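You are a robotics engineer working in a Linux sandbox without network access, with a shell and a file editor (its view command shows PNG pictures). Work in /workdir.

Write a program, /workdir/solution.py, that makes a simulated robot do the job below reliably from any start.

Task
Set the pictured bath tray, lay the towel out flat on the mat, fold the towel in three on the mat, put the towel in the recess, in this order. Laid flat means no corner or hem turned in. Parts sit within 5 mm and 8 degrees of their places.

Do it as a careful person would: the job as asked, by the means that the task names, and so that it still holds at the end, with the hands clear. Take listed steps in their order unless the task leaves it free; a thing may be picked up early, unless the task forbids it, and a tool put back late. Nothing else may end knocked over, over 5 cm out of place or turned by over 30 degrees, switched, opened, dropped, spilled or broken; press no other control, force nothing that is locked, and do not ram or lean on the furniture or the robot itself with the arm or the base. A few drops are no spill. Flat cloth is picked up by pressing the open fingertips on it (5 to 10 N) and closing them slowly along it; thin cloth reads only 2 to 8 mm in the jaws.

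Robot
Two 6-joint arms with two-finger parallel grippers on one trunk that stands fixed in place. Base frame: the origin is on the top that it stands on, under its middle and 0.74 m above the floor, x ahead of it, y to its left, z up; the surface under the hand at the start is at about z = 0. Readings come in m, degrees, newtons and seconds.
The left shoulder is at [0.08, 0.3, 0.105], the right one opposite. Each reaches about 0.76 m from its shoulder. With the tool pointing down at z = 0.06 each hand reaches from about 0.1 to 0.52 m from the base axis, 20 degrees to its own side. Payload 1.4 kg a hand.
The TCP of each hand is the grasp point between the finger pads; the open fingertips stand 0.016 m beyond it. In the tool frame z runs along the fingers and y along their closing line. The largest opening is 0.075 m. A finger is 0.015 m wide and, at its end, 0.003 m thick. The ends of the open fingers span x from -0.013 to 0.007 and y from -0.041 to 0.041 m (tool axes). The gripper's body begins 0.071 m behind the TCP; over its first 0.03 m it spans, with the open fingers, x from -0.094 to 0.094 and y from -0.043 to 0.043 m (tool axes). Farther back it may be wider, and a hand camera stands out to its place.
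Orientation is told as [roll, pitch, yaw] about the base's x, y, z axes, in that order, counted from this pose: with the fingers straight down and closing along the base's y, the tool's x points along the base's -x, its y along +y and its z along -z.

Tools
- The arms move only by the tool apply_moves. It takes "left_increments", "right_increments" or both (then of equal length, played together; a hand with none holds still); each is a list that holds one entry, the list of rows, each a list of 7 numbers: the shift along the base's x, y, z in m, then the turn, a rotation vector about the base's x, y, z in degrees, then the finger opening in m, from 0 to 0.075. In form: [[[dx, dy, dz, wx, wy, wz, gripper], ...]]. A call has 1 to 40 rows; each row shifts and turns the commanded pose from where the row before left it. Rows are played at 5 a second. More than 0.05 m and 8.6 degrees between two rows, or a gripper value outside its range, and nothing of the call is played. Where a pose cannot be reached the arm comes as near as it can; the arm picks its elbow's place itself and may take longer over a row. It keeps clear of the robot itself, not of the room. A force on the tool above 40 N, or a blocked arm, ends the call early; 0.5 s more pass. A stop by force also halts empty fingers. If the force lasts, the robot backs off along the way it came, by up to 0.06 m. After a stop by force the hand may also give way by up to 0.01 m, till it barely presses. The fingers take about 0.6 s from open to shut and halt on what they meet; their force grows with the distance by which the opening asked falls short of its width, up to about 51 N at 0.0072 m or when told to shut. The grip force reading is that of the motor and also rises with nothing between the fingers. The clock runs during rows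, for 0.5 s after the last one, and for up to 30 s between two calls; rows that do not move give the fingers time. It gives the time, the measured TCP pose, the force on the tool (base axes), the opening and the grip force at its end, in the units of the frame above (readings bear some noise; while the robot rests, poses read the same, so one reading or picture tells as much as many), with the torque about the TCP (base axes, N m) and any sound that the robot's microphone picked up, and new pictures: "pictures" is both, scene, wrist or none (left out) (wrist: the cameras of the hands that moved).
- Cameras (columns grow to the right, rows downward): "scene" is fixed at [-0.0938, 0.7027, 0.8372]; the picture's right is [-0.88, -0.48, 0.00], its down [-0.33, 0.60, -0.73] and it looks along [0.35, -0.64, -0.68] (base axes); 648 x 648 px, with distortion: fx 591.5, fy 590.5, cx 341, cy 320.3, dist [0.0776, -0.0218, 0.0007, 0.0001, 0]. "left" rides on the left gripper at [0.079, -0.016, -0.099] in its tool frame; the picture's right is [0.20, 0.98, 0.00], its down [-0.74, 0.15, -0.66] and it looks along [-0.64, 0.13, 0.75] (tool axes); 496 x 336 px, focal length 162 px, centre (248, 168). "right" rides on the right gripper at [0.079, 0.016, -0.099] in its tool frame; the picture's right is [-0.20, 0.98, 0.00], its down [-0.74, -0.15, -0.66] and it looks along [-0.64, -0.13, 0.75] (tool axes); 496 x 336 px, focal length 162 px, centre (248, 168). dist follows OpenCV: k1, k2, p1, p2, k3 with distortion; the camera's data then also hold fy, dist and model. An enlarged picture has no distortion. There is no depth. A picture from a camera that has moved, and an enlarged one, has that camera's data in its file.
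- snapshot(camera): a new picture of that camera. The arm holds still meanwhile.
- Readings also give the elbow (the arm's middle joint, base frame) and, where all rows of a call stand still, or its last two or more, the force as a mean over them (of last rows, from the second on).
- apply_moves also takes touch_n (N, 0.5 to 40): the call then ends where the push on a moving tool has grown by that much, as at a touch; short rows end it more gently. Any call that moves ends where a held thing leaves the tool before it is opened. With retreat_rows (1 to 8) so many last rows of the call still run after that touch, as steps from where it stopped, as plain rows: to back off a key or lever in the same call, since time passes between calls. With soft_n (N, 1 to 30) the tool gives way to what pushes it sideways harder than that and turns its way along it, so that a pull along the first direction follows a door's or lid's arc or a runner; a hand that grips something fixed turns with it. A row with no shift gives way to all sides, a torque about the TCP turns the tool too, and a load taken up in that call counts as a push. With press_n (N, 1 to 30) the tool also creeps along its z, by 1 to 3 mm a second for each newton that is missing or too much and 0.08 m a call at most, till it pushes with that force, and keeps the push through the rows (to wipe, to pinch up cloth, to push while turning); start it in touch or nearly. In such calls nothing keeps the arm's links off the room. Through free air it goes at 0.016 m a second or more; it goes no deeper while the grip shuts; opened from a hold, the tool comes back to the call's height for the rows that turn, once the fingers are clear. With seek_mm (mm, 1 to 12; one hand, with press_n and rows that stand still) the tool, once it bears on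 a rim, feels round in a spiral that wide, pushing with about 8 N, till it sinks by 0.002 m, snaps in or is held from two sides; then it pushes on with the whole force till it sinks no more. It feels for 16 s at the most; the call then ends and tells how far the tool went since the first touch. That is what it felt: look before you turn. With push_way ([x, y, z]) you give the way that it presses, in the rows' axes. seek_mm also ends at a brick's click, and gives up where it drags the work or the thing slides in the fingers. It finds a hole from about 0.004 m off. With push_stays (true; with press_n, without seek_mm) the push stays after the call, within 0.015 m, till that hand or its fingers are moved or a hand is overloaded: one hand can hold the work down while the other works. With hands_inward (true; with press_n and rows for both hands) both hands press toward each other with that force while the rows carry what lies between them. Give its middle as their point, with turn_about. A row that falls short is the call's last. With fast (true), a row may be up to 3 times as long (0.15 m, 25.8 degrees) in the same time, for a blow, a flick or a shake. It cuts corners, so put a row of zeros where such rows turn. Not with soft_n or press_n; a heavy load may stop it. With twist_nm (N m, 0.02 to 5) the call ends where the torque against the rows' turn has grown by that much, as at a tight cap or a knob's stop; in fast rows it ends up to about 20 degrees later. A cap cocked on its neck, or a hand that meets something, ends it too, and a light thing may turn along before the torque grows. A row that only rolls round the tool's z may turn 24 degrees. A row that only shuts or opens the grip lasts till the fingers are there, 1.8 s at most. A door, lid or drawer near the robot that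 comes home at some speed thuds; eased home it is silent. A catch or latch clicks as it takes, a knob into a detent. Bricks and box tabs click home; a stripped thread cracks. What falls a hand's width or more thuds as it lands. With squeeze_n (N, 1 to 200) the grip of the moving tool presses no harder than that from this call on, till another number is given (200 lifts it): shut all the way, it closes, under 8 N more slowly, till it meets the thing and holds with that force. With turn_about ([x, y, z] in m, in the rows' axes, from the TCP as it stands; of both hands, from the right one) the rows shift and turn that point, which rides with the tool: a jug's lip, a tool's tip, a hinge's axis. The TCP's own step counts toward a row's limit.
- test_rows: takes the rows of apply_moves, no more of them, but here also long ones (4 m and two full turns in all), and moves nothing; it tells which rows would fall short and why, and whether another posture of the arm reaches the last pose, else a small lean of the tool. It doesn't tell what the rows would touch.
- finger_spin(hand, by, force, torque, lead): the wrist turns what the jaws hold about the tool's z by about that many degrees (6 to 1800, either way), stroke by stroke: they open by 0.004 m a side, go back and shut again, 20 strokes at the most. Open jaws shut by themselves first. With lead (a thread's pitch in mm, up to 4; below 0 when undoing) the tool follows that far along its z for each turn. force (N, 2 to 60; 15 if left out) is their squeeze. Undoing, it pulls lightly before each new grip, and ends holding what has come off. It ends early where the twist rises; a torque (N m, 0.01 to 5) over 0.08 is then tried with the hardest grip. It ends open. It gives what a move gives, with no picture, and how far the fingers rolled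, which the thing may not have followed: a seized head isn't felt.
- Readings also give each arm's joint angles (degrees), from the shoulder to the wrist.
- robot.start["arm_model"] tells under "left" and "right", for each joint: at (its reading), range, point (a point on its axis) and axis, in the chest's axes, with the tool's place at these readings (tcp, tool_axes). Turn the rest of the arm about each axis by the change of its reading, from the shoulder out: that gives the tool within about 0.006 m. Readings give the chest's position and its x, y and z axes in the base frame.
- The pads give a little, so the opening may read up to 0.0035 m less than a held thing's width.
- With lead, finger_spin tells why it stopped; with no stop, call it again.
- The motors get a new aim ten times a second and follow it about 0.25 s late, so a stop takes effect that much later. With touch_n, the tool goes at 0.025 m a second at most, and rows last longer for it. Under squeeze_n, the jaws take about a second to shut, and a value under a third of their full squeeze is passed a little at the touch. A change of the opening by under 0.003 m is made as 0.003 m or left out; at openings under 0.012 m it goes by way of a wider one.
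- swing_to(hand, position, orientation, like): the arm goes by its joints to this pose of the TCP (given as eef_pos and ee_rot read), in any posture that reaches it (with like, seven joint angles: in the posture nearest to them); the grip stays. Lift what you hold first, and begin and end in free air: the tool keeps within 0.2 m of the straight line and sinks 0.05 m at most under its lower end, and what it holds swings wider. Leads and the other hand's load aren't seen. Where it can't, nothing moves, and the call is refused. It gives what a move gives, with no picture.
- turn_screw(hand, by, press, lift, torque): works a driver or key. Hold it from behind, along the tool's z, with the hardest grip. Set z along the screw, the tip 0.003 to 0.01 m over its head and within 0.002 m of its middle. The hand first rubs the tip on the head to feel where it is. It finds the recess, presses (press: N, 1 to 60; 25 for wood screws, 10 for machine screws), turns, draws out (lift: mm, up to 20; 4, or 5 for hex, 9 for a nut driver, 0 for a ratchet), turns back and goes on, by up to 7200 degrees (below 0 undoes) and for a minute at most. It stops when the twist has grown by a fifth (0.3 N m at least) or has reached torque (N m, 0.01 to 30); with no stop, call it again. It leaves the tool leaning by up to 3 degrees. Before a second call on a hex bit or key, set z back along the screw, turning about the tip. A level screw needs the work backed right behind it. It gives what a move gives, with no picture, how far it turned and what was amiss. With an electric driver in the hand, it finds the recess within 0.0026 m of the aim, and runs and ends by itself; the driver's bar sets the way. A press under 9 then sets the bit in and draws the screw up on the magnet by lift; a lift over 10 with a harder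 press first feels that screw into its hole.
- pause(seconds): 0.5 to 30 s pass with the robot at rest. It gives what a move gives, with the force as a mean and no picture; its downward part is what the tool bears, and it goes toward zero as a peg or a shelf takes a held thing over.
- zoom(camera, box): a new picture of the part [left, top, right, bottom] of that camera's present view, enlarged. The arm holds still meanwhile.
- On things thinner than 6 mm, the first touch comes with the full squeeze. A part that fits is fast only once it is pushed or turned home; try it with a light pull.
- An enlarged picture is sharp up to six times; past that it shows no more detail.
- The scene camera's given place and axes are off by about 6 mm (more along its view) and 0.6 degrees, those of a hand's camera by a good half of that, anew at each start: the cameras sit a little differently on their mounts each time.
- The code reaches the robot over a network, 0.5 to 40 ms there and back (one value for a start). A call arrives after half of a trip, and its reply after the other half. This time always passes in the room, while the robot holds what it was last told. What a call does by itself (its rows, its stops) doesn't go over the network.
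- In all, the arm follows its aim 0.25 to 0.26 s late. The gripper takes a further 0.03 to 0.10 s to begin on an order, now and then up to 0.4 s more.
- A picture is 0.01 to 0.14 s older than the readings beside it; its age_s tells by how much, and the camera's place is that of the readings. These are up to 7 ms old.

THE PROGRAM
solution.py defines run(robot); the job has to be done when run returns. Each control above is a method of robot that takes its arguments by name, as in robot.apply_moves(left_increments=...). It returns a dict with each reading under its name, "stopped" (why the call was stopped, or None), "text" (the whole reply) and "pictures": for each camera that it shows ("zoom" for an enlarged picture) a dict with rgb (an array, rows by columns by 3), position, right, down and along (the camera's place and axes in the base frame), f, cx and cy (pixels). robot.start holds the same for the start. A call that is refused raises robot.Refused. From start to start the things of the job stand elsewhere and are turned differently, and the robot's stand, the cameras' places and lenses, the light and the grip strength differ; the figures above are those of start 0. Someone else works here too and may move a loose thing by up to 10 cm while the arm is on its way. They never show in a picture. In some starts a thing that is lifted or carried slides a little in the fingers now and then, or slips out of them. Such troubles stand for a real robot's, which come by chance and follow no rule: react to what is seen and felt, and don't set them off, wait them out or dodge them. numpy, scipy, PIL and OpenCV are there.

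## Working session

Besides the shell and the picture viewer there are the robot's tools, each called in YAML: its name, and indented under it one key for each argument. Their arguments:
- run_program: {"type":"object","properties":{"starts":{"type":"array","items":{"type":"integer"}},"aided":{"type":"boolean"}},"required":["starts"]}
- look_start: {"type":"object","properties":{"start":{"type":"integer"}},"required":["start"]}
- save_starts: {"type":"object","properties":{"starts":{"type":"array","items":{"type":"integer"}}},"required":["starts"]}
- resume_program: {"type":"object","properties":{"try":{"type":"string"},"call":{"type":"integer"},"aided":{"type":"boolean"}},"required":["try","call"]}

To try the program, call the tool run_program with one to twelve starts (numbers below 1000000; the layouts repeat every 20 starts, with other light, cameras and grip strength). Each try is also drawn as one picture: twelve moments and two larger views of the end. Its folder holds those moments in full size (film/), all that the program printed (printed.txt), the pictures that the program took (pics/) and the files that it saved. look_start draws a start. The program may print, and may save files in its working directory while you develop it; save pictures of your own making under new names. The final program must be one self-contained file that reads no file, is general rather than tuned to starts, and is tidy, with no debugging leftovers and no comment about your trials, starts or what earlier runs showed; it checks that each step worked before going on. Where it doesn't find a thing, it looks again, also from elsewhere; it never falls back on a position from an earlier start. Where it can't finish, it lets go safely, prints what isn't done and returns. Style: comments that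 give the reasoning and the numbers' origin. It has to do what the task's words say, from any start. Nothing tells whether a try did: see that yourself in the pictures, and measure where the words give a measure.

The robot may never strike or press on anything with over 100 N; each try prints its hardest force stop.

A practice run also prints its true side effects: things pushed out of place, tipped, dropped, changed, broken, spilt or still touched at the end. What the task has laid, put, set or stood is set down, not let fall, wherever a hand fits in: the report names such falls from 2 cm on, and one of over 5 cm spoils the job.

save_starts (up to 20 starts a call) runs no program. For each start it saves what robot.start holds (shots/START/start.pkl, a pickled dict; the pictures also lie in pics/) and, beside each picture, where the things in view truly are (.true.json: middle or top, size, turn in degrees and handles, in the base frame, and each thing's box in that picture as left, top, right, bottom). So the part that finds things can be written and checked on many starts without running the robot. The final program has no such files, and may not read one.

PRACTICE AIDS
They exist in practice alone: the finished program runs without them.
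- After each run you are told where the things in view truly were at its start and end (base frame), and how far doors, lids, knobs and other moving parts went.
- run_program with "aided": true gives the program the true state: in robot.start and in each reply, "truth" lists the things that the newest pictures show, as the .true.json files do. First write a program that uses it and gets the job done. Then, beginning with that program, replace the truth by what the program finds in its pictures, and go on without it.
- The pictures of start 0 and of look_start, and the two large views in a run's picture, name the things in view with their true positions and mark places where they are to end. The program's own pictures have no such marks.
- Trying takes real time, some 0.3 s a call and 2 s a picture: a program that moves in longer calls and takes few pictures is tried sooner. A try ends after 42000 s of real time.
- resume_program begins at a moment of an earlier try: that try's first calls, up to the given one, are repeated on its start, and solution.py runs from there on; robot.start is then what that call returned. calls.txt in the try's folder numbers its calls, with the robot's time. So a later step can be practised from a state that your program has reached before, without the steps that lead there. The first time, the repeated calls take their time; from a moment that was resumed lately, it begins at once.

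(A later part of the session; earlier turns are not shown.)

```bash
cd /workdir; cat src/e_tray.py
```

```text
# ---------------------------------------------------------------- setting the tray

SURE = 0.85  # a score of `Thing.confirm` that the right thing nearly always passes
# Newtons. 12 is many times any part's weight, and gentle enough for the card tub; the long dish
# needs more, or it swings between the fingertips.
SQUEEZE = collections.defaultdict(lambda: 12, dish=25)
DISH_WALL = 0.004
# The height of each part's foot above that of what it sits in or on.
FLOOR = {"mouthwash": 0.008, "lotion": 0.008, "bath oil": 0.008, "tub": 0.012,
         "lid": 0.066, "dish": 0.017, "soap": 0.0115}
RESTS_ON = {"lid": "tub", "soap": "dish"}
# How high above its foot each part is held: the tall ones at the TCP, the flat ones at the
# fingertips, which then stay above the table and above the rim of what receives them.
HOLD_HEIGHT = {"mouthwash": 0.052, "lotion": 0.052, "bath oil": 0.052, "tub": 0.046,
               "lid": 0.004, "dish": 0.009, "soap": 0.011}

# Where a part is to stand, the height of the rim round that place, what it rests on, and
# whether it may be turned any way about the vertical there.
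Place = collections.namedtuple("Place", "frame rim support any_turn", defaults=[False])
# The hand's poses at a part and clear above it, and how wide the fingers stand in between.
Reach = collections.namedtuple("Reach", "cost tool hover opening width")


def holds(thing):
    """Ways to hold a part, grouped by what stays the same when it is turned into its place.

    Each is the tool's pose in the part's frame; the fingers lean only about their closing line."""
    groups = {}
    for spin in range(0, 360, 12 if thing.round else 90):
        lengthwise = not thing.round and spin % 180 == 90
        width, middles = 2 * thing.half[0 if lengthwise else 1], [0.0]
        if width > 0.06:  # the dish is too long for the jaws, but its end walls can be pinched
            width, middles = DISH_WALL, (thing.half[0] - DISH_WALL / 2) * np.array([-1, 1])
        for tilt, middle in itertools.product(range(-175, 176, 7), middles):
            axes = tool_axes(spin * DEG, tilt * DEG)
            height, pad = HOLD_HEIGHT[thing.name], [0, 0, 0] if thing.height > 0.04 else bearing_edge(tilt * DEG)
            if abs(tilt) > 56:  # for a part that has fallen over: the fingertips just past its middle
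                height, pad = 0.4 * thing.height, [0, 0, TIP - 0.004]
            if abs(tilt) <= 56 or width != DISH_WALL:
                hold = pose([middle, 0, height] - axes @ pad, axes)
                groups.setdefault((tilt, width, np.sign(middle * axes[0, 1])), []).append(hold)
    return groups


def from_above(tool):
    """Whether the fingers close level and lean by 60 degrees at most."""
    return abs(tool[2, 1]) < 0.15 and tool[2, 2] < -0.5


def strain(arm, q):
    """A cost for postures near a joint's limit or with the wrist turned far."""
    margins = np.minimum(q - arm.limits[:, 0], arm.limits[:, 1] - q)
    margins[2] = q[2] - 28 * DEG
    return float(np.maximum(1 - margins / (15 * DEG), 0).sum() + abs(q[4] - 90 * DEG) / 3 + abs(q[5]) / 8)


def sits(thing, goal, frame):
    """Whether a part is in its place, with a little to spare on the task's 5 mm and 8 degrees."""
    off = inverse(goal) @ frame
    turn = 0.0 if thing.round else wrap(heading(off[:3, 0]), math.pi)
    return norm(off[:2, 3]) < 0.0045 and abs(off[2, 3]) < 0.004 and off[2, 2] > math.cos(6 * DEG) and abs(turn) < 7 * DEG


class TraySetter:
    """Finds the loose parts and puts each into its place with the arm on the tray's side."""

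    def __init__(self, rig):
        self.rig, self.room = rig, rig.room
        self.arm = min(rig.arms, key=lambda arm: norm(arm.foot[:2] - rig.survey.tray[:2, 3]))
        self.parts = {thing.name: thing for thing in tray_parts()}
        self.placed, self.missed = [], []  # names of the parts that are in place, and of those that were moved
        self.held = self.grasp = self.width = None  # the part in the hand, its pose there, its width
        self.tried = []  # the hand's axes at the earlier picks of the present part

    def seat(self, thing):
        """The place where a part belongs."""
        tray, floor = self.rig.survey.tray, FLOOR[thing.name]
        if thing.name in HOLE_X:
            return Place(tray @ pose([HOLE_X[thing.name], ROW_Y, floor]), TRAY_TOP, "tray")
        if thing.name == "dish":
            return Place(tray @ flat_pose(POCKET_X, ROW_Y, 90 * DEG, floor), TRAY_TOP, "tray")
        base = self.parts[RESTS_ON[thing.name]]
        if base.name not in self.placed:
            raise Trouble(f"the {thing.name} has no {base.name} to go on")
        x, y, _ = base.middle
        z = FLOOR[base.name]
        return Place(flat_pose(x, y, heading(base.frame[:3, 0]), z + floor), z + base.height, base.name)

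    def parking(self, thing, tilt=0.0, turn=None):
        """A free place on the table, in easy reach, at which to set a part down with this tilt."""
        spots = self.spots(wide=False)[::7]
        spots = spots[abs(np.linalg.norm(spots - self.arm.foot, axis=1) - 0.33) < 0.07]

        def worth(spot):  # 8 cm of room are enough; beyond that, near the tray is better
            room = self.room.clearance(as_balls([spot + 0.01 * UP]), ("table", thing.name))
            return min(room, 0.08) - 0.05 * norm(spot - self.rig.survey.tray[:3, 3])

        spot = max(spots, key=worth)
        frame = flat_pose(*spot[:2], self.arm.bearing(spot) + (turn or 0.0)) @ pose([0, 0, 0], rot([tilt, 0, 0]))
        frame = frame @ pose(-thing.height / 2 * UP)
        frame[2, 3] -= thing.corners(frame)[:, 2].min()
        return Place(frame, frame[2, 3], "table", turn is None and (tilt > 0 or not thing.round))

    # -- finding

    def spots(self, wide):
        """Where loose parts may be: beside the tray, or else anywhere within the arm's reach."""
        tray, arm = self.rig.survey.tray, self.arm
        spots = apply(tray, table_grid((-0.36, 0.36), (-0.6, 0.3) if wide else (-0.42, -0.13), 0.006).reshape(-1, 3))
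        local, from_foot = apply(inverse(tray), spots), spots[:, :2] - arm.foot[:2]
        on_tray = (abs(local[:, :2]) < TRAY_HALF).all(axis=1)
        in_recess = (abs(local[:, :2] - [0, RECESS_Y]) < RECESS_HALF).all(axis=1)
        spots[:, 2] = np.select([in_recess, on_tray], [RECESS_FLOOR, TRAY_TOP])
        on_foot_plate = (abs(from_foot) < [0.06, 0.115]).all(axis=1)
        return spots[~on_foot_plate & (np.linalg.norm(from_foot, axis=1) < 0.72) & (card_clearance(spots, tray) > 0.01)]

    def take_stock(self, wanted):
        """Find the parts that are still loose, from new sides and farther round till `wanted` is sure."""
        loose = [name for name in ("lid", "mouthwash", "bath oil", "tub", "lotion", "soap", "dish")
                 if name not in self.placed]  # the most distinct ones first
        views = []
        for count in range(1, 12):
            spots = self.spots(wide=count > 7)
            if wanted.frame is not None and count <= 7:  # it can't be far from where it last was
                around = self.spots(wide=True)
                around = around[np.linalg.norm(around[:, :2] - wanted.middle[:2], axis=1) < 0.16]
                spots = around if count > 4 else np.unique(np.vstack([spots, around]).round(6), axis=0)
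            views.append(self.rig.look_at(self.arm, spots[::len(spots) // 70 + 1], 0.33, 70 * DEG, views[-3:]))
            if count < 3:
                continue
            found = {name: self.parts[name] for name in self.placed}
            for thing in (self.parts[name] for name in loose):
                handled = thing is wanted and thing.frame is not None
                frame, score = self.find(thing, views[-3:], spots, found.values(), handled)
                note('stock', count, thing.name, round(score, 2), err(self.rig, thing, frame))
                if score > SURE:
                    thing.frame, found[thing.name] = frame, thing
                elif thing is not wanted and thing.name in self.room.things and not self.gone(thing, views[-3:]):
                    found[thing.name] = thing
            self.room.things = found
            self.room.note_strangers(views[-3:], self.spots(wide=True))
            if len(found) == len(self.parts) or (wanted.name in found and count > 3):
                return
        raise Trouble(f"the {wanted.name} was not found")

    def find(self, thing, views, spots, others, handled):
        """A part's best pose and score: where it last was, else upright, else fallen over, else leaning."""
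        views = [view.without([other.corners() for other in others]) for view in views]
        for other in others:
            spots = spots[other.distance(spots) > 0.012]
        best = (None, -math.inf) if thing.frame is None else thing.confirm(thing.frame, views)
        if best[1] < SURE + 0.4:
            upright = thing.search(views, spots)
            if upright[1] > best[1] + 0.3 * (best[1] > SURE):
                best = upright
        # The more poses are tried, the better some other thing fits, so these need a higher score.
        if best[1] < SURE + 0.4 * handled:
            frame, score = thing.search(views, spots, fallen=True)
            best = max(best, (frame, score - 0.25), key=lambda entry: entry[1])
        if best[1] < SURE and thing.frame is not None:
            frame, score = thing.search_leaning(views)
            best = max(best, (frame, score - 0.1), key=lambda entry: entry[1])
        return best

    def gone(self, thing, views):
        """Whether a part is missing from a place that the pictures show well."""
        views = [view.without([other.corners() for other in self.room.things.values() if other is not thing])
                 for view in views if norm(thing.middle - view.eye) < 0.4]
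        return thing.match(thing.frame, views)[1] > 0.8 and thing.climb([thing.frame], views, 0.004)[1] < 0.12

    def inspect(self, thing, frame):
        """A whole and an enlarged picture of a part at about this pose; the rest is masked in the second."""
        view = self.rig.look(self.arm, [thing.corners(frame)])
        close = self.rig.look_closer(self.arm, view, (thing.corners(frame)[::5, None] + 0.022 * BALL[::5]).reshape(-1, 3))
        distance = norm(apply(frame, thing.height / 2 * UP) - view.eye)
        return view, close.without([other.corners() for other in self.room.things.values()
                                    if other is not thing and norm(other.middle - view.eye) < distance - 0.03])

    # -- planning

    def reach(self, thing, frame, hold, width, near, inserting):
        """The best straight way between a hover and a hold on a part at this pose, or None."""
        rig, arm, tool = self.rig, self.arm, frame @ hold
        if not inserting:  # the fingertips stay above the table
            tool = shifted(tool, max(0.002 - apply(tool, fingers_skin(width))[:, 2].min(), 0) * UP)
        elif arm.solve(shifted(tool, 0.035 * UP)) is None:
            return None
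        load = [apply(inverse(hold), thing.skin)]
        clearing = thing.corners(frame)[:, 2].max() + 0.02 - tips_of(tool)[2]
        # From 6 cm the camera sees the part well; a strained arm may not get that far back.
        ways = [(UP, 0.06, 0.0), (UP - tool[:3, 2], 0.06, 0.3), (-tool[:3, 2], 0.06, 0.3)][:1 if tool[2, 2] < -0.99 else 3]
        best = None
        for back, rise, awkward in ways + [(UP, 0.035, 0.5)] * inserting:
            hover = shifted(tool, max(clearing, rise) * back / max(back[2], 0.3))
            way = [arm.solve(between(tool, hover, share)) for share in (0, 0.35, 0.7, 1)]
            if any(q is None for q in way):
                continue
            for slack, penalty in ((0.016, 0), (0.009, 0.4)) if inserting else ((0.03, 0), (0.018, 0.4)):
                opening = min(width + slack, FULL_OPEN)
                gap = min(rig.gap(arm, q, opening, load, near=(*near, thing.name)) for q in way)
                cost = (strain(arm, way[0]) + strain(arm, way[-1])) / 2 + awkward
                cost += 2.5 * max(1 - gap / 0.018, 0) ** 2 + penalty
                if not inserting:  # a hold that has not worked is unlikely to work again
                    cost += 0.5 * sum(norm(axes - tool[:3, :3]) < 0.25 for axes in self.tried)
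                if gap > 0.002 and (best is None or cost < best.cost):
                    best = Reach(cost, tool, hover, opening, width)
                if gap > 0.015:
                    return best
        return best

    def best_reach(self, thing, options, width, near, inserting=False):
        """The cheapest reach among (pose of the part, hold) options; the least strained are tried first."""
        postures = [(self.arm.solve(frame @ hold, 4 * DEG), frame, hold)
                    for frame, hold in options if from_above(frame @ hold)]
        ranked = sorted(((strain(self.arm, q), frame, hold) for q, frame, hold in postures if q is not None),
                        key=lambda entry: entry[0])
        best = None
        for least, frame, hold in ranked:
            if best and least > best.cost:
                break
            reach = self.reach(thing, frame, hold, width, near, inserting)
            if reach and (best is None or reach.cost < best.cost):
                best = reach
        return best

    def plan_setting(self, thing, hold, width, place):
        middle = apply(place.frame, thing.height / 2 * UP)
        options = [(pose(middle, rot(turn * DEG * UP)) @ shifted(place.frame, -middle) @ flat_pose(0, 0, spin * DEG), hold)
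                   for turn in range(0, 360, 12 if place.any_turn else 360)
                   for spin in range(0, 360, 12 if thing.round else 180)]
        return self.best_reach(thing, options, width, ("table", "tray", place.support), inserting=True)

    def plan_picking(self, thing, place):
        """The best reach for the part among those that can also set it down at the place, or None."""
        near = ("table",) if thing.corners()[:, 2].min() < 0.003 else ("table", "tray", "tub", "dish")
        choices, least, best = [], math.inf, None
        for (tilt, width, _), group in holds(thing).items():
            # Upright fingers across the part's short side give the surest hold.
            leans = [abs(abs(tilt) * DEG - math.acos(np.clip(frame[2, 2], -1, 1))) for frame in (thing.frame, place.frame)]
            cost = sum(leans) / (90 * DEG) + 0.5 * (width > 2 * thing.half[1]) + 2.0 * (width == DISH_WALL)
            # A camera that sees lid or dish nearly edge-on cannot tell their distance well enough to fit them.
            edge_on = tilt > 30 and isinstance(thing, Drab) and place.support != "table"
            if max(leans) < 60 * DEG and not edge_on:
                choices.append((cost, width, group))
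        for cost, width, group in sorted(choices, key=lambda choice: choice[0]):
            picking = cost < least and self.best_reach(thing, [(thing.frame, hold) for hold in group], width, near)
            if picking and cost + picking.cost < least:
                setting = self.plan_setting(thing, group[0], width, place)
                if setting and cost + picking.cost + setting.cost < least:
                    least, best = cost + picking.cost + setting.cost, picking
        return best

    def stopovers(self, thing, place):
        """Places to park a part at, on its present side, from which it can be taken on to this place; best first."""
        parked, options = copy.copy(thing), []
        for turn in range(0, 360 if thing.face == 90 * DEG else 30 if thing.round else 180, 30):
            stop = self.parking(thing, thing.face, turn * DEG)
            parked.frame = stop.frame
            if onward := self.plan_picking(parked, place):
                options.append((onward.cost, stop))
        return [stop for _, stop in sorted(options, key=lambda option: option[0])]

    def plan(self, thing):
        """Where a part goes next and the reach for it: its own place if one hold suits both ends, else the table.

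        A fallen part is put down there leaning half as far as its next side allows, and tips onto that."""
        places, tipping = [self.seat(thing)], math.atan2(thing.half[1], thing.height / 2)
        if thing.face:
            places.append(self.parking(thing, tipping / 2 if thing.face == 90 * DEG else 135 * DEG - tipping / 2))
        for place in places:
            if reach := self.plan_picking(thing, place):
                return place, reach
        if self.plan_picking(thing, self.parking(thing, thing.face)):
            for place in self.stopovers(thing, places[-1]):
                if reach := self.plan_picking(thing, place):
                    return place, reach
        raise Trouble(f"the {thing.name} is out of reach")

    # -- doing

    def holding(self):
        return self.held is not None and abs(self.arm.width - self.width) < min(0.006, 0.75 * self.width)

    def pick(self, thing):
        """Take a part, after a last look from above it. Returns the place at which it is to be set down."""
        rig, arm = self.rig, self.arm
        for looks_left in (2, 1, 0):
            place, reach = self.plan(thing)
            note('pick plan', thing.name, round(reach.cost, 1), 'tilt', round(math.asin(-reach.tool[2, 0]) / DEG), reach.opening, place.support, 'face', round(thing.face / DEG), 'to', round(math.acos(min(1, place.frame[2, 2])) / DEG))
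            rig.travel(arm, arm.solve(reach.hover), reach.opening, rest=1)
            view, close = self.inspect(thing, thing.frame)
            frame, score = thing.refind(close)
            note('last look', view.fitted, round(score, 2), err(rig, thing, frame))
            if score < 0.8 * SURE:
                raise Trouble(f"the {thing.name} is no longer where it was")
            for other in self.room.things.values():  # a part that has been moved may now be in the way
                if other.name not in (thing.name, *self.placed, *self.missed) and self.gone(other, [view]):
                    self.missed.append(other.name)
                    raise Trouble(f"the {other.name} is no longer where it was")
            change, thing.frame = frame @ inverse(thing.frame), frame
            if thing.round and abs(frame[2, 2]) > 0.9 < change[2, 2]:  # its turn means nothing
                change = pose(frame[:3, 3] - (inverse(change) @ frame)[:3, 3])
            tool, hover = change @ reach.tool, change @ reach.hover
            if from_above(tool) and (norm(tool[:3, 3] - reach.tool[:3, 3]) < 0.012 or not looks_left):
                break
        else:
            raise Trouble(f"it is not clear how the {thing.name} lies")
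        self.tried.append(reach.tool[:3, :3])
        # The picture tells where the hand truly is; the moves are made relative to that.
        local = arm.camera() @ inverse(view.frame)
        aim, tool, hover = apply(inverse(frame), tool[:3, 3]), local @ tool, local @ hover
        rig.slide({arm: between(hover, tool, 0.25)})
        rig.slide({arm: tool}, step=0.018)
        rig.settle({arm: tool}, 0.0015)
        grasp = inverse(arm.hand()) @ local @ frame
        rig.set_grip({arm: 0.0}, rest=2, squeeze_n=SQUEEZE[thing.name])
        grasp[1, 3] -= apply(grasp, aim)[1]  # the fingers centre what they grip
        self.held, self.grasp, self.width = thing, grasp, reach.width
        del self.room.things[thing.name]
        note('gripped', arm.width, reach.width, err(rig, thing, thing.frame))
        if not self.holding():
            self.let_go(reach.opening, hover)
            raise Trouble(f"the fingers missed the {thing.name}")
        rig.slide({arm: between(tool, hover, min(1.0, 0.04 / (hover[2, 3] - tool[2, 3])))}, step=0.02)
        return place

    def let_go(self, opening, hover):
        self.held = None
        self.rig.set_grip({self.arm: opening}, rest=1)
        self.rig.slide({self.arm: hover}, step=0.022)

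    def track(self):
        """Refit the held part's pose in the hand. Returns what turns a true pose into one for the arm's model."""
        arm, thing = self.arm, self.held
        if not self.holding():
            raise Trouble(f"the {thing.name} has slipped out of the fingers")
        view, close = self.inspect(thing, arm.hand() @ self.grasp)
        local = arm.camera() @ inverse(view.frame)
        hand = inverse(local) @ arm.hand()
        expected = hand @ self.grasp
        frame, share = thing.refind_held(expected, close, hand)
        note('held', view.fitted, round(share, 2), 'at', (frame[:3, 3] * 1000).round(1), 'moved', ((frame - expected)[:3, 3] * 1000).round(1), err(self.rig, thing, frame))
        thing.frame = frame if share > 0.3 else expected
        self.grasp = inverse(hand) @ thing.frame
        return local

    def carry_over(self, place):
        """Bring the held part above the place. Returns the reach, and the pose that the part is to get."""
        rig, arm, thing = self.rig, self.arm, self.held
        reach = self.plan_setting(thing, inverse(self.grasp), self.width, place)
        if reach is None:
            raise Trouble(f"the {thing.name} cannot be brought to its place as it is held")
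        goal = arm.solve(shifted(reach.tool, (place.rim - place.frame[2, 3] + 0.016) * UP))
        load = apply(self.grasp, thing.skin)
        if self.room.clearance(as_balls(apply(arm.hand(), load))) < 0.006:  # it would drag along what it is in
            rig.sweep({arm: [shifted(arm.hand(), 0.03 * UP)]}, step=0.015)
        rig.carry(arm, goal, load)
        return reach, reach.tool @ self.grasp

    def set_down(self, place):
        """Lower the held part into its place, looking at it between the moves, and let go."""
        rig, arm, thing = self.rig, self.arm, self.held
        depth = place.rim - place.frame[2, 3]
        probe = min(depth, 0.007)  # shallow enough not to tip a part that lands on the rim
        # A miss is first put down to the arm's drift on the way down. After that the aim is
        # moved, first along the line of sight, where pictures are least sure.
        nudges = [np.array(nudge) * 0.002 for nudge in ((0, 0), (0, 0), (1, 0), (-1, 0), (0, 1), (0, -1), (2, 0), (-2, 0))]
        reach, local, aimed, drift = None, self.track(), 0, np.zeros(3)
        for _ in range(30):
            if reach is None or norm((goal @ inverse(self.grasp) - reach.tool)[:3]) > 0.2:  # it has turned in the hand
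                reach, goal = self.carry_over(place)
                local, aimed = self.track(), 0
                continue
            sight = unit((goal[:3, 3] - arm.camera()[:3, 3]) * [1, 1, 0])
            aim, grasp = shifted(goal, nudges[0] @ [sight, np.cross(UP, sight)]), self.grasp
            tool = local @ shifted(aim, -drift) @ inverse(grasp)
            over = shifted(tool, (depth + 0.003) * UP)
            if norm((arm.hand() - over)[:3, 3]) > 0.003 and aimed < 3:
                rig.slide({arm: over}, step=0.01)
                rig.settle({arm: over}, 0.0012)
                local, aimed = self.track(), aimed + 1
                continue
            rig.slide({arm: shifted(tool, (depth - probe) * UP)}, step=0.005, rest=1)
            local = self.track()
            note('probe', ((thing.frame[:3, 3] - goal[:3, 3]) * 1000).round(1), round((arm.hand() - tool)[2, 3] * 1000, 1), depth - probe, 'drift', (drift * 1000).round(1), LOG[-3][2].get('right_ft_force'))
            if thing.frame[2, 3] < place.rim - probe + 0.004 and thing.frame[:3, 2] @ goal[:3, 2] > math.cos(7 * DEG):
                rig.slide({arm: shifted(arm.hand(), (goal[2, 3] - thing.frame[2, 3] - 0.001) * UP)}, step=0.005, rest=1)
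                note('down', round((arm.hand() - tool)[2, 3] * 1000, 1), LOG[-1][2].get('right_ft_force'))
                thing.frame = inverse(local) @ arm.hand() @ self.grasp
                return self.let_go(reach.opening, shifted(arm.hand(), (reach.hover - reach.tool)[:3, 3]))
            drift = np.clip(drift + 0.8 * (inverse(local) @ arm.hand() @ grasp - aim)[:3, 3] * [1, 1, 0], -0.004, 0.004)
            rig.slide({arm: shifted(arm.hand(), 0.016 * UP)}, step=0.01)
            local, aimed, nudges = self.track(), 0, nudges[1:]
            if not nudges:
                break
        raise Trouble(f"the {thing.name} does not go into its place")

    def check(self, thing, goal):
        """Measure where a part has come to rest, from more sides before it counts as misplaced or lost."""
        rig, views, closes = self.rig, [], []
        self.room.things[thing.name] = thing
        for count in range(3):
            if count:
                rig.travel(self.arm, rig.lookout(self.arm, thing.corners()[::9], 0.16, 50 * DEG, views), AJAR, rest=1)
            view, close = self.inspect(thing, goal)
            views, closes = views + [view], closes + [close]
            frame, score = thing.refind_set(goal, closes)
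            note('CHECK', thing.name, count, view.fitted, round(score, 2), ((frame[:3, 3] - goal[:3, 3]) * 1000).round(1), err(self.rig, thing, frame), TRUTH.get(NAMES[thing.name], {}).get('centre'))
            if score > 0.7 * SURE and sits(thing, goal, frame):
                break
        if score <= 0.7 * SURE:
            raise Trouble(f"the {thing.name} is not where it was set down")
        thing.frame = frame

    def free_hand(self):
        """After trouble: set down whatever is still held, as low as it can go, and raise the hand."""
        rig, arm, thing = self.rig, self.arm, self.held
        if self.holding():
            with excused():
                return self.set_down(self.parking(thing))
        if thing:  # if it has slipped out, it is looked for below the hand first
            skin = apply(arm.hand() @ self.grasp, thing.skin)
            drop = next(z for z in np.arange(0, 1, 0.002) if self.room.clearance(as_balls(skin - z * UP)) < 0.001)
            thing.frame = shifted(arm.hand() @ self.grasp, -drop * UP)
            if self.holding():
                with excused():
                    rig.sweep({arm: [shifted(arm.hand(), -drop * UP)]}, step=0.01)
        opening = max(arm.grip, min(self.width + 0.016, FULL_OPEN)) if thing else arm.grip
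        self.held = None
        with excused():
            rig.set_grip({arm: opening}, rest=1)
            rig.sweep({arm: [shifted(arm.hand(), max(0.13 - arm.hand()[2, 3], 0.01) * UP)]}, step=0.022)

    def put(self, thing):
        """Put a part into its place, starting over from a new look whenever something goes wrong."""
        self.tried = []
        for attempts_left in range(8, -1, -1):
            seat = self.seat(thing)
            if thing.name not in self.room.things:
                self.take_stock(thing)
            if sits(thing, seat.frame, thing.frame):
                return self.placed.append(thing.name)
            if attempts_left == 0:
                raise Trouble(f"the {thing.name} could not be put in its place")
            try:
                place = self.pick(thing)
                self.set_down(place)
                if place.frame[2, 2] > 0.999:  # else it tips or rolls, and has to be found anew
                    self.check(thing, thing.frame if place.support == "table" else place.frame)
            except Trouble as trouble:
                print(f"Trying again: {trouble}.")
                note('TROUBLE', trouble)
                self.room.things.pop(thing.name, None)
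                self.free_hand()

    def missing(self):
        return [thing for thing in self.parts.values() if thing.name not in self.placed]

    def review(self):
        """Look along the parts that were put in, and strike off those that are no longer there."""
        things, views = [self.parts[name] for name in self.placed], []
        for _ in range(3 if things else 0):
            views.append(self.rig.look_at(self.arm, np.array([thing.middle for thing in things]), 0.2, 50 * DEG, views))
        for thing in reversed(things):  # a part that still bears its lid or soap is there too, if half hidden
            if not any(RESTS_ON.get(name) == thing.name for name in self.placed) and self.gone(thing, views):
                note('GONE', thing.name)
                self.placed.remove(thing.name)
                del self.room.things[thing.name]
```

```bash
cd /workdir; cat src/a_geometry.py src/c_motion.py
```

```text
import collections
import contextlib
import copy
import functools
import heapq
import itertools
import math
import re

import cv2
import numpy as np
from scipy import ndimage
from scipy.interpolate import make_interp_spline
from scipy.optimize import differential_evolution
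from scipy.spatial.distance import cdist
from scipy.spatial.transform import Rotation

# Lengths are in metres and angles in radians unless a name or comment says degrees.
# A pose is a 4x4 matrix in the base frame.
DEG = math.pi / 180
UP = np.array([0.0, 0.0, 1.0])
FULL_OPEN = 0.075
PINCH = 0.034  # the opening from which the fingers gather a ridge of cloth
AJAR = 0.014  # nearly shut fingers hide least from the camera; below 0.012 they move slowly
TIP = 0.016  # the fingertips stand this far beyond the TCP


class Trouble(Exception):
    """A step could not be done; the text says which."""


class CutShort(Trouble):
    """The robot could not follow a move to its end, though nothing was in the way."""


def excused():
    """For steps of a recovery, which has to go on whether or not they work."""
    return contextlib.suppress(Trouble)


# ---------------------------------------------------------------- geometry

def rot(vector):
    return cv2.Rodrigues(np.asarray(vector, float))[0]


def rotvec(matrix):
    return Rotation.from_matrix(matrix).as_rotvec()


def pose(place, axes=None):
    result = np.eye(4)
    result[:3, 3] = place
    if axes is not None:
        result[:3, :3] = axes
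    return result


def flat_pose(x, y, yaw, z=0.0):
    return pose([x, y, z], rot(yaw * UP))


def apply(frame, points):
    return np.asarray(points, float) @ frame[:3, :3].T + frame[:3, 3]


def inverse(frame):
    return pose(-frame[:3, :3].T @ frame[:3, 3], frame[:3, :3].T)


def nudged(frame, step):
    """The pose shifted by step[:3] and turned about its own origin by step[3:] (base axes)."""
    return pose(frame[:3, 3] + step[:3], rot(step[3:]) @ frame[:3, :3])


def shifted(frame, shift):
    return pose(frame[:3, 3] + shift, frame[:3, :3])


def between(start, end, share):
    turn = rotvec(end[:3, :3] @ start[:3, :3].T)
    return nudged(start, share * np.r_[end[:3, 3] - start[:3, 3], turn])


def norm(vector):
    return float(np.linalg.norm(vector))


def unit(vector):
    return np.asarray(vector, float) / max(norm(vector), 1e-12)


def heading(vector):
    return math.atan2(vector[1], vector[0])


def level(angle):
    return np.array([math.cos(angle), math.sin(angle), 0.0])


def wrap(angle, period=2 * math.pi):
    return (angle + period / 2) % period - period / 2


def tool_axes(yaw, tilt=0.0, toward=None):
    """Fingers down, turned by yaw, then leant by tilt so that they point toward a heading."""
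    toward = yaw if toward is None else toward
    return rot(tilt * level(toward - 90 * DEG)) @ rot(yaw * UP) @ np.diag([-1.0, 1.0, -1.0])


def box_corners(xs, ys, zs):
    return np.array(list(itertools.product(xs, ys, zs)), float)


def solid_distance(gaps):
    """Signed distance to a solid from the gaps to its pairs of faces (last axis)."""
    return np.linalg.norm(np.maximum(gaps, 0), axis=-1) + np.minimum(gaps.max(axis=-1), 0)


def hand_solids(width):
    """Convex parts of the hand in the tool frame: two wedge fingers and the body.

    Tip and body sizes are from the robot's description, the wedges from its pictures."""
    wedge = np.vstack([box_corners((-0.008, 0.007), (0, 0.003), (TIP,)),
                       box_corners((-0.085, 0.007), (0, 0.022), (-0.062, -0.075))])
    fingers = [(wedge + [0, width / 2, 0]) * [1, side, 1] for side in (-1, 1)]
    return fingers + [box_corners((-0.09, -0.003), (-0.043, 0.043), (-0.064, -0.1))]


# Points about 1 cm apart on these solids: on a finger whose inner face is y = 0, and on the body.
FINGER_SKIN = np.array([(x, y, TIP - 0.078 * share) for share in np.linspace(0, 1, 9)
                        for x in np.linspace(-0.008 - 0.077 * share, 0.007, 2 + round(7 * share))
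                        for y in (0, 0.003 + 0.019 * share)])
BODY_SKIN = box_corners(np.linspace(-0.09, -0.003, 7), np.linspace(-0.043, 0.043, 7), (-0.064, -0.095))


def fingers_skin(width):
    finger = FINGER_SKIN + [0, width / 2, 0]
    return np.vstack([finger, finger * [1, -1, 1]])


def as_balls(points):
    return np.column_stack([points, np.zeros(len(points))])


def ball_gaps(balls, others):
    return cdist(balls[:, :3], others[:, :3]) - others[:, 3] - balls[:, 3:]


# ---------------------------------------------------------------- the arm

class Arm:
    """One arm: base yaw, three pitches, wrist yaw and roll.

    Joint vectors are motor angles. `error` holds what the calibration has learnt of how the
    real arm differs from them, so `hand` and `solve` deal in true poses."""

    # With these motor angles the upper arm stands upright and the tool points along +x.
    STRAIGHT = np.radians([0, 0, 90, 0, 90, 0])
    AXES = np.array([[0, 0, 1], [0, 1, 0], [0, 1, 0], [0, 1, 0], [0, 0, 1], [1, 0, 0]], float)
    # One sigma of the unknowns: joint zeros (the description's 2 to 6 degrees), sag per N m
    # of four joints, the camera's seat (shift, turn) and the arm's foot (shift, lean).
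    ERROR_SIGMA = np.r_[[2.5 * DEG] * 6, np.radians([0.3, 0.3, 1.0, 1.0]),
                        [0.0035] * 3, [0.4 * DEG] * 3, [0.0015] * 3, [0.2 * DEG] * 2]

    def __init__(self, name, start):
        self.name = name
        model = start["arm_model"][name]
        self.used = [i for i, axis in enumerate(model["axis"]) if any(axis)]
        self.limits = np.radians(model["range"])[self.used]
        frame, points, axes = pose(start["chest position"]), [], []
        for i, angle in zip(self.used, self.STRAIGHT):
            axis, point = unit(model["axis"][i]), np.array(model["point"][i])
            points.append(apply(frame, point))
            axes.append(frame[:3, :3] @ axis)
            turn = rot(axis * (angle - model["at"][i] * DEG))
            frame = frame @ pose(point - turn @ point, turn)
        self.signs = np.sign(np.sum(np.array(axes) * self.AXES, axis=1))
        points[4] = points[5] = np.array([points[4][0], points[0][1], points[5][2]])  # where both axes cross
        self.foot = points[0]
        self.base = np.array([[*self.foot[:2], z, 0.052] for z in (0.03, 0.1)])  # as balls
        self.plate = np.array([[self.foot[0], self.foot[1] + y, z, 0.035]
                               for y in np.linspace(-0.08, 0.08, 7) for z in (0.015, 0.048)])
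        self.links = np.diff(points + [apply(frame, model["tcp"])], axis=0) * [1, 0, 1]
        self.error = np.zeros(len(self.ERROR_SIGMA))
        self.margin = 0.0  # extra room from the robot's own parts, once its guard has stopped the arm
        # Friction stops each joint about this far short of its command.
        self.lag = np.radians([0.28, 0.68, 0.83, 0.5, 0.38, 0.6])
        self.read(start)
        self.command = self.q.copy()
        self.grip = min(self.width, FULL_OPEN)
        self.mount = inverse(self.chain(self.q)[0]) @ camera_pose(start["pictures"][name])

    def read(self, reply):
        axes = Rotation.from_euler("xyz", reply[self.name + "_ee_rot"], degrees=True).as_matrix()
        self.read_pose(pose(reply[self.name + "_eef_pos"], axes @ tool_axes(0)),
                       np.radians(reply[self.name + "_joint angles"])[self.used])
        self.width = reply[self.name + "_gripper_width"]

    def read_pose(self, tool, rough):
        """Poses are read ten times finer than the joints, so the angles are taken from them."""
        fine = self.unchain(tool)
        self.q = fine if fine is not None and np.abs(fine - rough).max() < 2 * DEG else rough

    def chain(self, q):
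        """Tool pose, joint points and joint axes of a perfect arm."""
        axes, place, points, hinges = np.eye(3), self.foot, [], []
        for axis, link, sign, angle in zip(self.AXES, self.links, self.signs, q - self.STRAIGHT):
            points.append(place)
            hinges.append(sign * axes @ axis)
            axes = axes @ rot(axis * sign * angle)
            place = place + axes @ link
        tool = axes @ np.array([[0, 0, 1.0], [0, 1, 0], [-1, 0, 0]])
        return pose(place, tool), np.array(points), np.array(hinges)

    def unchain(self, tool):
        """The inverse of `chain` with the elbow up, or None."""
        wrist = apply(tool, [self.links[5][2], 0, -self.links[5][0]]) - self.foot
        swing = heading(wrist)
        along, across, up = rot(-swing * UP) @ tool[:3, 2]
        pitch, yaw = math.atan2(-up, along), math.asin(np.clip(across, -1, 1))
        r = math.hypot(*wrist[:2]) - self.links[0][0] - self.links[3][0] * math.cos(pitch)
        z = wrist[2] - self.links[0][2] + self.links[3][0] * math.sin(pitch)
        upper, fore = norm(self.links[1]), norm(self.links[2])
        cosine = (r * r + z * z - upper * upper - fore * fore) / (2 * upper * fore)
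        if abs(cosine) > 1:
            return None
        bend = math.acos(cosine)
        shoulder = math.atan2(r, z) - math.atan2(fore * math.sin(bend), upper + fore * cosine)
        elbow = bend - math.atan2(self.links[2][0], self.links[2][2])
        closing = (rot(swing * UP) @ rot([0, pitch, 0]) @ rot(yaw * UP)).T @ tool[:3, 1]
        angles = [swing, shoulder, elbow, wrap(pitch - shoulder - elbow), yaw,
                  math.atan2(closing[2], closing[1])]
        return self.STRAIGHT + self.signs * angles

    def load(self, q):
        """Rough gravity torque (N m) on the three pitches and the wrist yaw; sag grows with it."""
        _, shoulder, elbow, wrist, yaw, _ = (q - self.STRAIGHT) * self.signs
        pitch = shoulder + elbow + wrist
        hand = 1.5 * math.cos(pitch) * math.cos(yaw)
        fore = hand + 5.0 * math.cos(shoulder + elbow - 0.24)
        return np.array([fore + 8.3 * math.sin(shoulder), fore, hand,
                         -self.signs[4] * math.sin(pitch) * math.sin(yaw)])

    def slip(self, q):
        """True joint angles less the motors' angles."""
        return self.error[:6] + np.r_[0, self.error[6:10] * self.load(q), 0]

    def stand(self):
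        """Shift and lean of the whole arm about its foot."""
        lean = rot(np.r_[self.error[19:21], 0])
        return pose(self.foot + self.error[16:19] - lean @ self.foot, lean)

    def hand(self, q=None):
        q = self.q if q is None else q
        return self.stand() @ self.chain(q + self.slip(q))[0]

    def camera(self, q=None):
        return self.hand(q) @ nudged(self.mount, self.error[10:16])

    def camera_slopes(self, q):
        """How the camera shifts and turns with each entry of `error`."""
        tool, points, hinges = self.chain(q + self.slip(q))
        eye = apply(tool, self.mount[:3, 3])
        joints = np.vstack([np.cross(hinges, eye - points).T, hinges.T])
        lean = np.vstack([np.cross(np.eye(3)[:2], eye - self.foot).T, np.eye(3)[:, :2]])
        return np.hstack([joints, joints[:, 1:5] * self.load(q), np.kron(np.eye(2), tool[:3, :3]),
                          np.eye(6)[:, :3], lean])

    def solve(self, tool, margin=2.5 * DEG):
        """Motor angles that put the real hand at this pose, or None."""
        true = self.unchain(inverse(self.stand()) @ tool)
        if true is None:
            return None
        q = true - self.slip(true - self.slip(true))
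        # A nearly straight elbow (14 degrees) makes the joints race, so it counts as a limit.
        inside = (q > self.limits[:, 0] + margin).all() and (q < self.limits[:, 1] - margin).all()
        return q if inside and q[2] > 28 * DEG else None

    def bearing(self, place):
        return heading(np.asarray(place[:2]) - self.foot[:2])

    def links_as_balls(self, q):
        """Balls (x, y, z, radius) round the camera with its stalk, the motors and the links."""
        tool, joints, hinges = self.chain(q + self.slip(q))
        eye = self.mount[:3, 3]
        local = [[*(eye + [0.003, 0, -0.004]), 0.019], [*(eye * [0.65, 1, 1.08]), 0.012],
                 [*(eye * [0.3, 1, 1.08]), 0.012], [-0.044, 0, -0.125, 0.04]]
        balls = [[*apply(tool, ball[:3]), ball[3]] for ball in local]
        balls += [[*joints[4], 0.04], [*(joints[4] + 0.06 * self.signs[4] * hinges[4]), 0.037]]
        for a, b in zip(joints[1:3], joints[2:4]):
            balls += [[*(a + share * (b - a)), 0.048] for share in (0.25, 0.5, 0.75, 1)]
        return np.array(balls)

    def own_gap(self, q, width):
        """How far the hand is from being stopped at its own foot or upper arm by the robot's guard.

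        The guard goes by the motors' angles. These balls fit what `test_rows` tells of it to about 8 mm."""
        tool, (foot, shoulder, elbow, *_), _ = self.chain(q)
        hand = np.vstack([as_balls(apply(tool, np.vstack([fingers_skin(width), BODY_SKIN]))),
                          [*apply(tool, self.mount[:3, 3] + [0.005, 0, -0.053]), 0.016],
                          [*apply(tool, [-0.044, 0, -0.125]), 0.055]])
        own = [[*(foot + (shoulder - foot) * [1.45, 1.45, 0.9]), 0.039]]
        own += [[*(shoulder + share * (elbow - shoulder)), 0.053] for share in np.linspace(0.2, 1, 9)]
        return ball_gaps(hand, np.vstack([self.plate, own])).min() - 0.003 - self.margin

    def leeway(self, q):
        """How far the joints are from where the arm's errors would bring them to their ends.

        A nearly straight elbow magnifies these errors, so it gets much more room."""
        return min((np.minimum(q - self.limits[:, 0], self.limits[:, 1] - q) - 5 * DEG).min(), (q[2] - 42 * DEG) / 3)

    def bulk(self, q):
        """The whole arm as a few balls."""
        hand = apply(self.hand(q), [[-0.005, 0, -0.01], [-0.045, 0, -0.075]])
        return np.vstack([np.column_stack([hand, [0.045, 0.068]]), self.links_as_balls(q)])

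    def aims(self, path):
        """Commands for a path of postures: each joint is sent past its aim by its friction's lag."""
        place, commands = self.q, [self.command]
        for q in path:
            moves = abs(q - place) > 0.06 * DEG
            commands.append(np.where(moves, q + self.lag * np.sign(q - place), commands[-1]))
            place = np.where(moves, q, place)
        return commands

    def anchor(self, before, commands):
        """Infer the standing command from where the joints came to rest, as it cannot be read.

        A joint that was last sent one way lags on that side; without known commands (after
        a stop or a press) its own movement tells the side."""
        if commands is None:
            side = np.where(abs(self.q - before) > 0.15 * DEG, np.sign(self.q - before), 0)
        else:
            side = np.zeros(6)
            for step in np.diff(commands, axis=0):
                side = np.where(step != 0, np.sign(step), side)
        self.command = self.q + np.where(side != 0, side * self.lag, np.clip(self.command - before, -self.lag, self.lag))

    def rows(self, commands, grips):
        tools = [self.chain(q)[0] for q in commands]
        return [[*(b[:3, 3] - a[:3, 3]), *(rotvec(b[:3, :3] @ a[:3, :3].T) / DEG), grip]
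< truncated lines 343-597 >
...ke the fingertips through poses {arm: [pose, ...]}, leaning the hands as reach needs."""
        lead = next(iter(keys))
        way = np.array([tips_of(tool) for tool in (lead.hand(), *keys[lead])])

        @persistent
        def go_on(legs=np.linalg.norm(np.diff(way, axis=0), axis=1)):
            ranges = np.linalg.norm(way - tips_of(lead.hand()), axis=1)
            passed = np.argmin(ranges[:-1] + ranges[1:] - legs)  # it is on the leg that needs no detour
            self.move(paced({arm: through(arm, [arm.hand(), *poses[passed:]]) for arm, poses in keys.items()}, step), grips)

        go_on()

    def settle(self, goals, within=0.001):
        """Work off what friction has left of the way to the poses."""
        for _ in range(3):
            off = {arm: arm.solve(goal, margin=0.0) for arm, goal in goals.items()
                   if norm(arm.hand()[:3, 3] - goal[:3, 3]) > within}
            off = {arm: by_joints(arm.q, q) for arm, q in off.items() if q is not None}
            if off:
                with contextlib.suppress(CutShort):
                    self.move(paced(off), rest=1)

    def gap(self, arm, q, width=None, load=(), beside=None, near=()):
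        """The arm's clearance in a posture, also from its own foot and the other arm.

        `load` are points that ride with the tool, `beside` is the other arm's posture, and
        `near` names what fingers and load are meant to come close to."""
        tool, other, links = arm.hand(q), self.other(arm), arm.links_as_balls(q)
        width = arm.width if width is None else width
        fingers = as_balls(apply(tool, np.vstack([fingers_skin(width), *load])))
        body = np.vstack([as_balls(apply(tool, BODY_SKIN)), links])
        to_other = ball_gaps(np.vstack([fingers, body]), other.bulk(other.q if beside is None else beside)).min()
        # The guard keeps the arms up to 20 mm farther apart than these balls do.
        return min(self.room.clearance(fingers, near), self.room.clearance(body), arm.own_gap(q, width),
                   to_other - 0.022 - arm.margin)

    def route(self, arm, goal, **options):
        """Postures to pass on the way to a goal, and the least clearance on that way."""
        def raised(q, lift, angle):  # leaning the upper arm back raises the hand and draws it in
            return leaning(arm, shifted(arm.hand(q), lift * UP)) if lift else q - [0, angle * DEG, 0, 0, 0, 0]

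        def usable(q):  # with the wrist over the foot, the least error in a pose swings the whole arm round
            return q is not None and arm.solve(arm.hand(q)) is not None and (arm.chain(q)[1][4] - arm.foot) @ level(q[0]) > 0.1

        def consider(vias):
            stops, gaps = [arm.q, *filter(usable, vias), goal], []
            for a, b in zip(stops, stops[1:]):
                for share in np.linspace(0, 1, 2 + int(abs(b - a).max() / (4 * DEG))):
                    gaps.append(self.gap(arm, a + share * (b - a), **options))
                    if gaps[-1] <= best[1]:
                        return best
            return stops, min(gaps)

        # Near its ends a way cannot be clearer than the ends themselves.
        at_ends, best = min(self.gap(arm, q, **options) for q in (arm.q, goal)), (None, -math.inf)
        for lift, up, down in ((0, 0, 0), (0, 0, 12), (0, 12, 0), (0, 15, 15), (0.06, 1, 1), (0, 30, 30),
                               (0.12, 1, 1), (0, 45, 45)):
            if best[1] < min(0.025, at_ends - 0.003):
                best = consider([raised(q, lift, angle) for q, angle in ((arm.q, up), (goal, down)) if angle])
        # Where the way leads round something rather than over it, its stops are varied at random.
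        for shake in np.random.default_rng(0).normal(0, 9 * DEG, (120, 2, 6)):
            if best[1] < min(0.012, at_ends - 0.003):
                vias = best[0][1:-1] or [(arm.q + goal) / 2]
                best = consider([via + step for via, step in zip(vias, shake)])
        return best[0], best[1] - min(0.0, at_ends)

    @persistent
    def travel(self, arm, goal, grip=None, rest=0, **options):
        """Go to a posture through free air."""
        stops, least = self.route(arm, goal, width=max(arm.width, grip or 0), **options)
        if least < -0.003:
            raise Trouble(f"the {arm.name} arm has no clear way")
        path = [q for a, b in zip(stops, stops[1:]) for q in paced({arm: by_joints(a, b)})[arm]]
        # The fingers wait till the hand has left whatever it stood over.
        self.move({arm: path}, None if grip is None else {arm: [arm.grip] * (len(path) // 2) + [grip] * 3}, rest)

    def low_route(self, arm, goal, load):
        """Postures that take a load to a goal close above the table, round tall things rather than over them.

        An A* search on a 14 mm lattice about the direct way, backward, since the goal is the tighter
        end. None if it finds nothing."""
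        ends = np.array([arm.hand(q)[:3, 3] for q in (goal, arm.q)])
        count = 2 + int(max(norm(ends[1] - ends[0]) / 0.016, abs(goal - arm.q).max() / (7 * DEG)))
        tools = [arm.hand(q) for q in np.linspace(goal, arm.q, count + 1)]
        feet = np.array([apply(tool, load)[:, 2].min() for tool in tools])
        heights, aside = np.linspace(feet[0], feet[-1], count + 1), np.cross(UP, unit((ends[1] - ends[0]) * [1, 1, 0]))
        lowest = min(feet[0], feet[-1], 0.03) - 0.004  # flat cartons, which are hard to see, are 2 cm high

        @functools.cache
        def stop(k, side, lift):  # its posture, and the cost of a step to it: height, and a gap under 2 cm
            height = heights[k] + 0.014 * lift
            q = arm.solve(shifted(tools[k], 0.014 * side * aside + (height - feet[k]) * UP))
            gap = -1 if q is None or height < lowest else self.gap(arm, q, load=[load], near=("table",))
            return (q, max(height / 0.04, 1) + 40 * max(1 - gap / 0.02, 0) ** 2) if gap > 0 else None

        queue, done = [(0.0, 0.0, ((0, 0, 0),))], set()
        while queue and len(done) < 2500:
            _, cost, way = heapq.heappop(queue)
            if way[-1] == (count, 0, 0):
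                return [arm.q, *(stop(*node)[0] for node in way[-2:0:-1]), goal]
            if way[-1] not in done:
                done.add(way[-1])
                for step in itertools.product((0, 1), (-1, 0, 1), (-1, 0, 1)):
                    node = k, side, lift = tuple(a + b for a, b in zip(way[-1], step))
                    if node not in done and k <= count and stop(*node):
                        total = cost + math.hypot(*step) * stop(*node)[1]
                        heapq.heappush(queue, (total + 1.3 * math.hypot(count - k, side, lift), total, (*way, node)))
        return None

    @persistent
    def carry(self, arm, goal, load):
        """Carry a load low and at a moderate pace: what slips out from a height bounces and rolls away."""
        stops = self.low_route(arm, goal, load)
        if stops is None:
            return self.travel(arm, goal, rest=1, load=[load], near=("table",))
        way = make_interp_spline(np.linspace(0, 1, len(stops)), stops, k=1)
        self.move(paced({arm: way}, step=0.024), rest=1)

    @persistent
    def travel_together(self, goals, grip=None):
        """Take one or both arms to postures {arm: goal}, at once where that way is clear."""
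        if len(goals) == 2:
            paths = paced({arm: by_joints(arm.q, goal) for arm, goal in goals.items()})
            if all(self.gap(arm, q, FULL_OPEN, beside=beside) > 0.015
                   for arm in goals for q, beside in zip(paths[arm], paths[self.other(arm)])):
                return self.move(paths, None if grip is None else {arm: [grip] for arm in goals})
        for arm in sorted(goals, key=lambda arm: -self.route(arm, goals[arm])[1]):
            self.travel(arm, goals[arm], grip)

    def view(self, arm, picture):
        """A hand camera's picture, with both arms masked out."""
        view = View(picture, arm.camera(), self.casts[arm])
        for solid in hand_solids(arm.width):
            view.hide(apply(arm.hand(), solid))
        other = self.other(arm)
        view.hide_balls(np.vstack([other.bulk(other.q), arm.links_as_balls(arm.q)[6:], other.base, arm.base]))
        return view

    def look(self, arm, covers=()):
        """A picture from where the hand is; if it shows tray or mat, it also feeds the calibration.

        `covers` are convex solids that may hide these, besides the room's things and the towel."""
        picture = self.call("snapshot", camera=arm.name)["pictures"][arm.name]
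        arm.read_pose(camera_pose(picture) @ inverse(arm.mount), arm.q)  # the arm may have crept on
        view = self.view(arm, picture)
        if self.survey:
            clear = view.without([*covers, *(thing.corners() for thing in self.room.things.values())])
            clear.hidden[cv2.dilate(view.looks(like_towel), np.ones((5, 5))) > 0.5] = 1
            before = self.survey.tray
            view.frame, view.fitted = self.survey.locate(clear, arm, arm.q)
            self.room.follow_tray(before)
        return view

    def look_closer(self, arm, view, points):
        """An enlargement of the part of the last picture that holds these points."""
        pixels = view.project(points)
        low, high = pixels.min(axis=0), pixels.max(axis=0)
        size = view.size * np.clip(((high - low) / view.size).max(), 1 / 5, 1)
        corner = np.clip((low + high - size) / 2, 0, view.size - size)
        reply = self.call("zoom", camera=arm.name, box=[int(edge) for edge in (*corner, *(corner + size))])
        return self.view(arm, reply["pictures"]["zoom"]).at(view.frame)

    @staticmethod
    def list_lookouts(arm):
        """Postures with the hand above everything on the table, and their cameras' poses."""
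        grid = itertools.product([0], (-25, -10, 5, 20, 35, 50), (40, 58, 76, 94, 112), (30, 55, 80),
                                 (40, 65, 90, 115, 140), (-110, -75, -40, 0, 40, 75, 110))
        postures = np.radians(list(grid))
        tools = np.array([arm.chain(q)[0] for q in postures])
        cameras = tools @ arm.mount
        keep = (np.minimum(tools[:, 2, 3], cameras[:, 2, 3]) > 0.145) & (cameras[:, 2, 2] < -0.3)
        return postures[keep], cameras[keep]

    def lookout(self, arm, points, distance, elevation, earlier=()):
        """The posture that best shows the points: from about this distance and elevation,
        from other sides than the earlier views, and without a long way to go."""
        postures, cameras = self.lookouts[arm]
        blank = View({"rgb": np.zeros((336, 496, 3)), "f": 162, "cx": 248, "cy": 168}, arm.mount)
        for solid in hand_solids(AJAR):
            blank.hide(solid, 0.008)
        blank = blank.at(np.eye(4))
        options, scores = [], []
        for swing in arm.bearing(points.mean(axis=0)) + np.radians(np.arange(-60, 61, 15)):
            frames = pose(arm.foot, rot(swing * UP)) @ pose(-arm.foot) @ cameras
            sights = points - frames[:, None, :3, 3]
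            ranges = np.linalg.norm(sights, axis=2)
            pixels = blank.project(sights @ frames[:, :3, :3])
            shown = blank.shows(pixels) * above(np.minimum(pixels, blank.size - pixels).min(axis=2), 14, 8)
            worth = shown * np.exp(-((np.arcsin(-sights[..., 2] / ranges) - elevation) / (35 * DEG)) ** 2
                                   - (np.log(ranges / distance) / 0.8) ** 2)
            novelty = 1.0
            for view in earlier:
                old = (points - view.eye) / np.linalg.norm(points - view.eye, axis=1, keepdims=True)
                parallax = np.linalg.norm(sights / ranges[..., None] - old, axis=2)
                novelty = np.where(view.shows(view.project(points)), 0.6 * np.minimum(novelty, parallax / 0.6 + 0.05), novelty)
            options.append(postures + [arm.signs[0] * swing, 0, 0, 0, 0, 0])
            scores.append((worth * novelty).mean(axis=1) * shown.mean(axis=1)
                          * np.exp(-0.12 * abs(options[-1] - arm.q).max(axis=1)))
        options, scores, other = np.vstack(options), np.concatenate(scores), self.other(arm)
        best = (0.0, None)
        for k in np.argsort(-scores)[:400]:
            if scores[k] <= best[0]:
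                break
            if self.gap(arm, options[k], FULL_OPEN) > 0.035:
                rays = points + np.linspace(0.1, 1, 12)[:, None, None] * (arm.camera(options[k])[:3, 3] - points)
                blocked = (card_clearance(rays, self.survey.tray) < 0).any(axis=0)
                arms = np.vstack([other.bulk(other.q), arm.links_as_balls(options[k])[6:]])
                blocked |= (ball_gaps(as_balls(rays.reshape(-1, 3)), arms) < 0.005).reshape(12, len(points), -1).any(axis=(0, 2))
                score = scores[k] * (1 - blocked.mean()) ** 3
                if score > best[0] and self.route(arm, options[k])[1] > -0.002:
                    best = (score, k)
        if best[1] is None:
            raise Trouble(f"the {arm.name} arm has no place to look from")
        return options[best[1]]

    def look_at(self, arm, points, distance, elevation, earlier=()):
        self.travel(arm, self.lookout(arm, points, distance, elevation, earlier), AJAR, rest=1)
        return self.look(arm)


# The cameras look down from 0.47 m in these postures (degrees), with the hands above the card.
OVERVIEW = {"left": (12, -10, 76, 80, 65, 110), "right": (45, -10, 76, 80, 115, -110)}


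def find_workplace(rig):
    """Find tray and mat, and calibrate both arms against them."""
    rig.move(paced({arm: by_joints(arm.q, arm.q - np.radians([0, 25, 0, 0, 0, 0])) for arm in rig.arms}))
    views = []
    for outward_turn in (0, 30, 60):
        goals = {arm: np.radians(OVERVIEW[arm.name]) - [outward_turn * DEG, 0, 0, 0, 0, 0] for arm in rig.arms}
        rig.move(paced({arm: by_joints(arm.q, q) for arm, q in goals.items()}), rest=1)
        scene = rig.call("snapshot", camera="scene")["pictures"]["scene"]
        views += [View(scene, camera_pose(scene))] + [rig.look(arm) for arm in rig.arms]
        tray = find_rectangle(views, like_wood, TRAY_HALF, TRAY_TOP)
        mat = find_rectangle(views, like_mat, np.full(2, MAT_HALF), 0.0)
        if tray is None or mat is None:
            continue
        survey = Survey(rig.arms, tray, mat)
        if any([survey.locate(view.at(arm.camera()), arm, arm.q)[1] for arm, view in zip(rig.arms, views[-2:])]):
            rig.survey, rig.room = survey, Room(survey)
            return
    raise Trouble("tray and mat were not found")


def calibrate(rig, arm, points):
    """Look at points on tray or mat from three sides in working postures."""
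    views = []
    for _ in range(6):
        views.append(rig.look_at(arm, points, 0.22, 55 * DEG, views))
        if sum(view.fitted for view in views) == 3:
            return
    raise Trouble(f"the {arm.name} camera does not recognise tray or mat")
```

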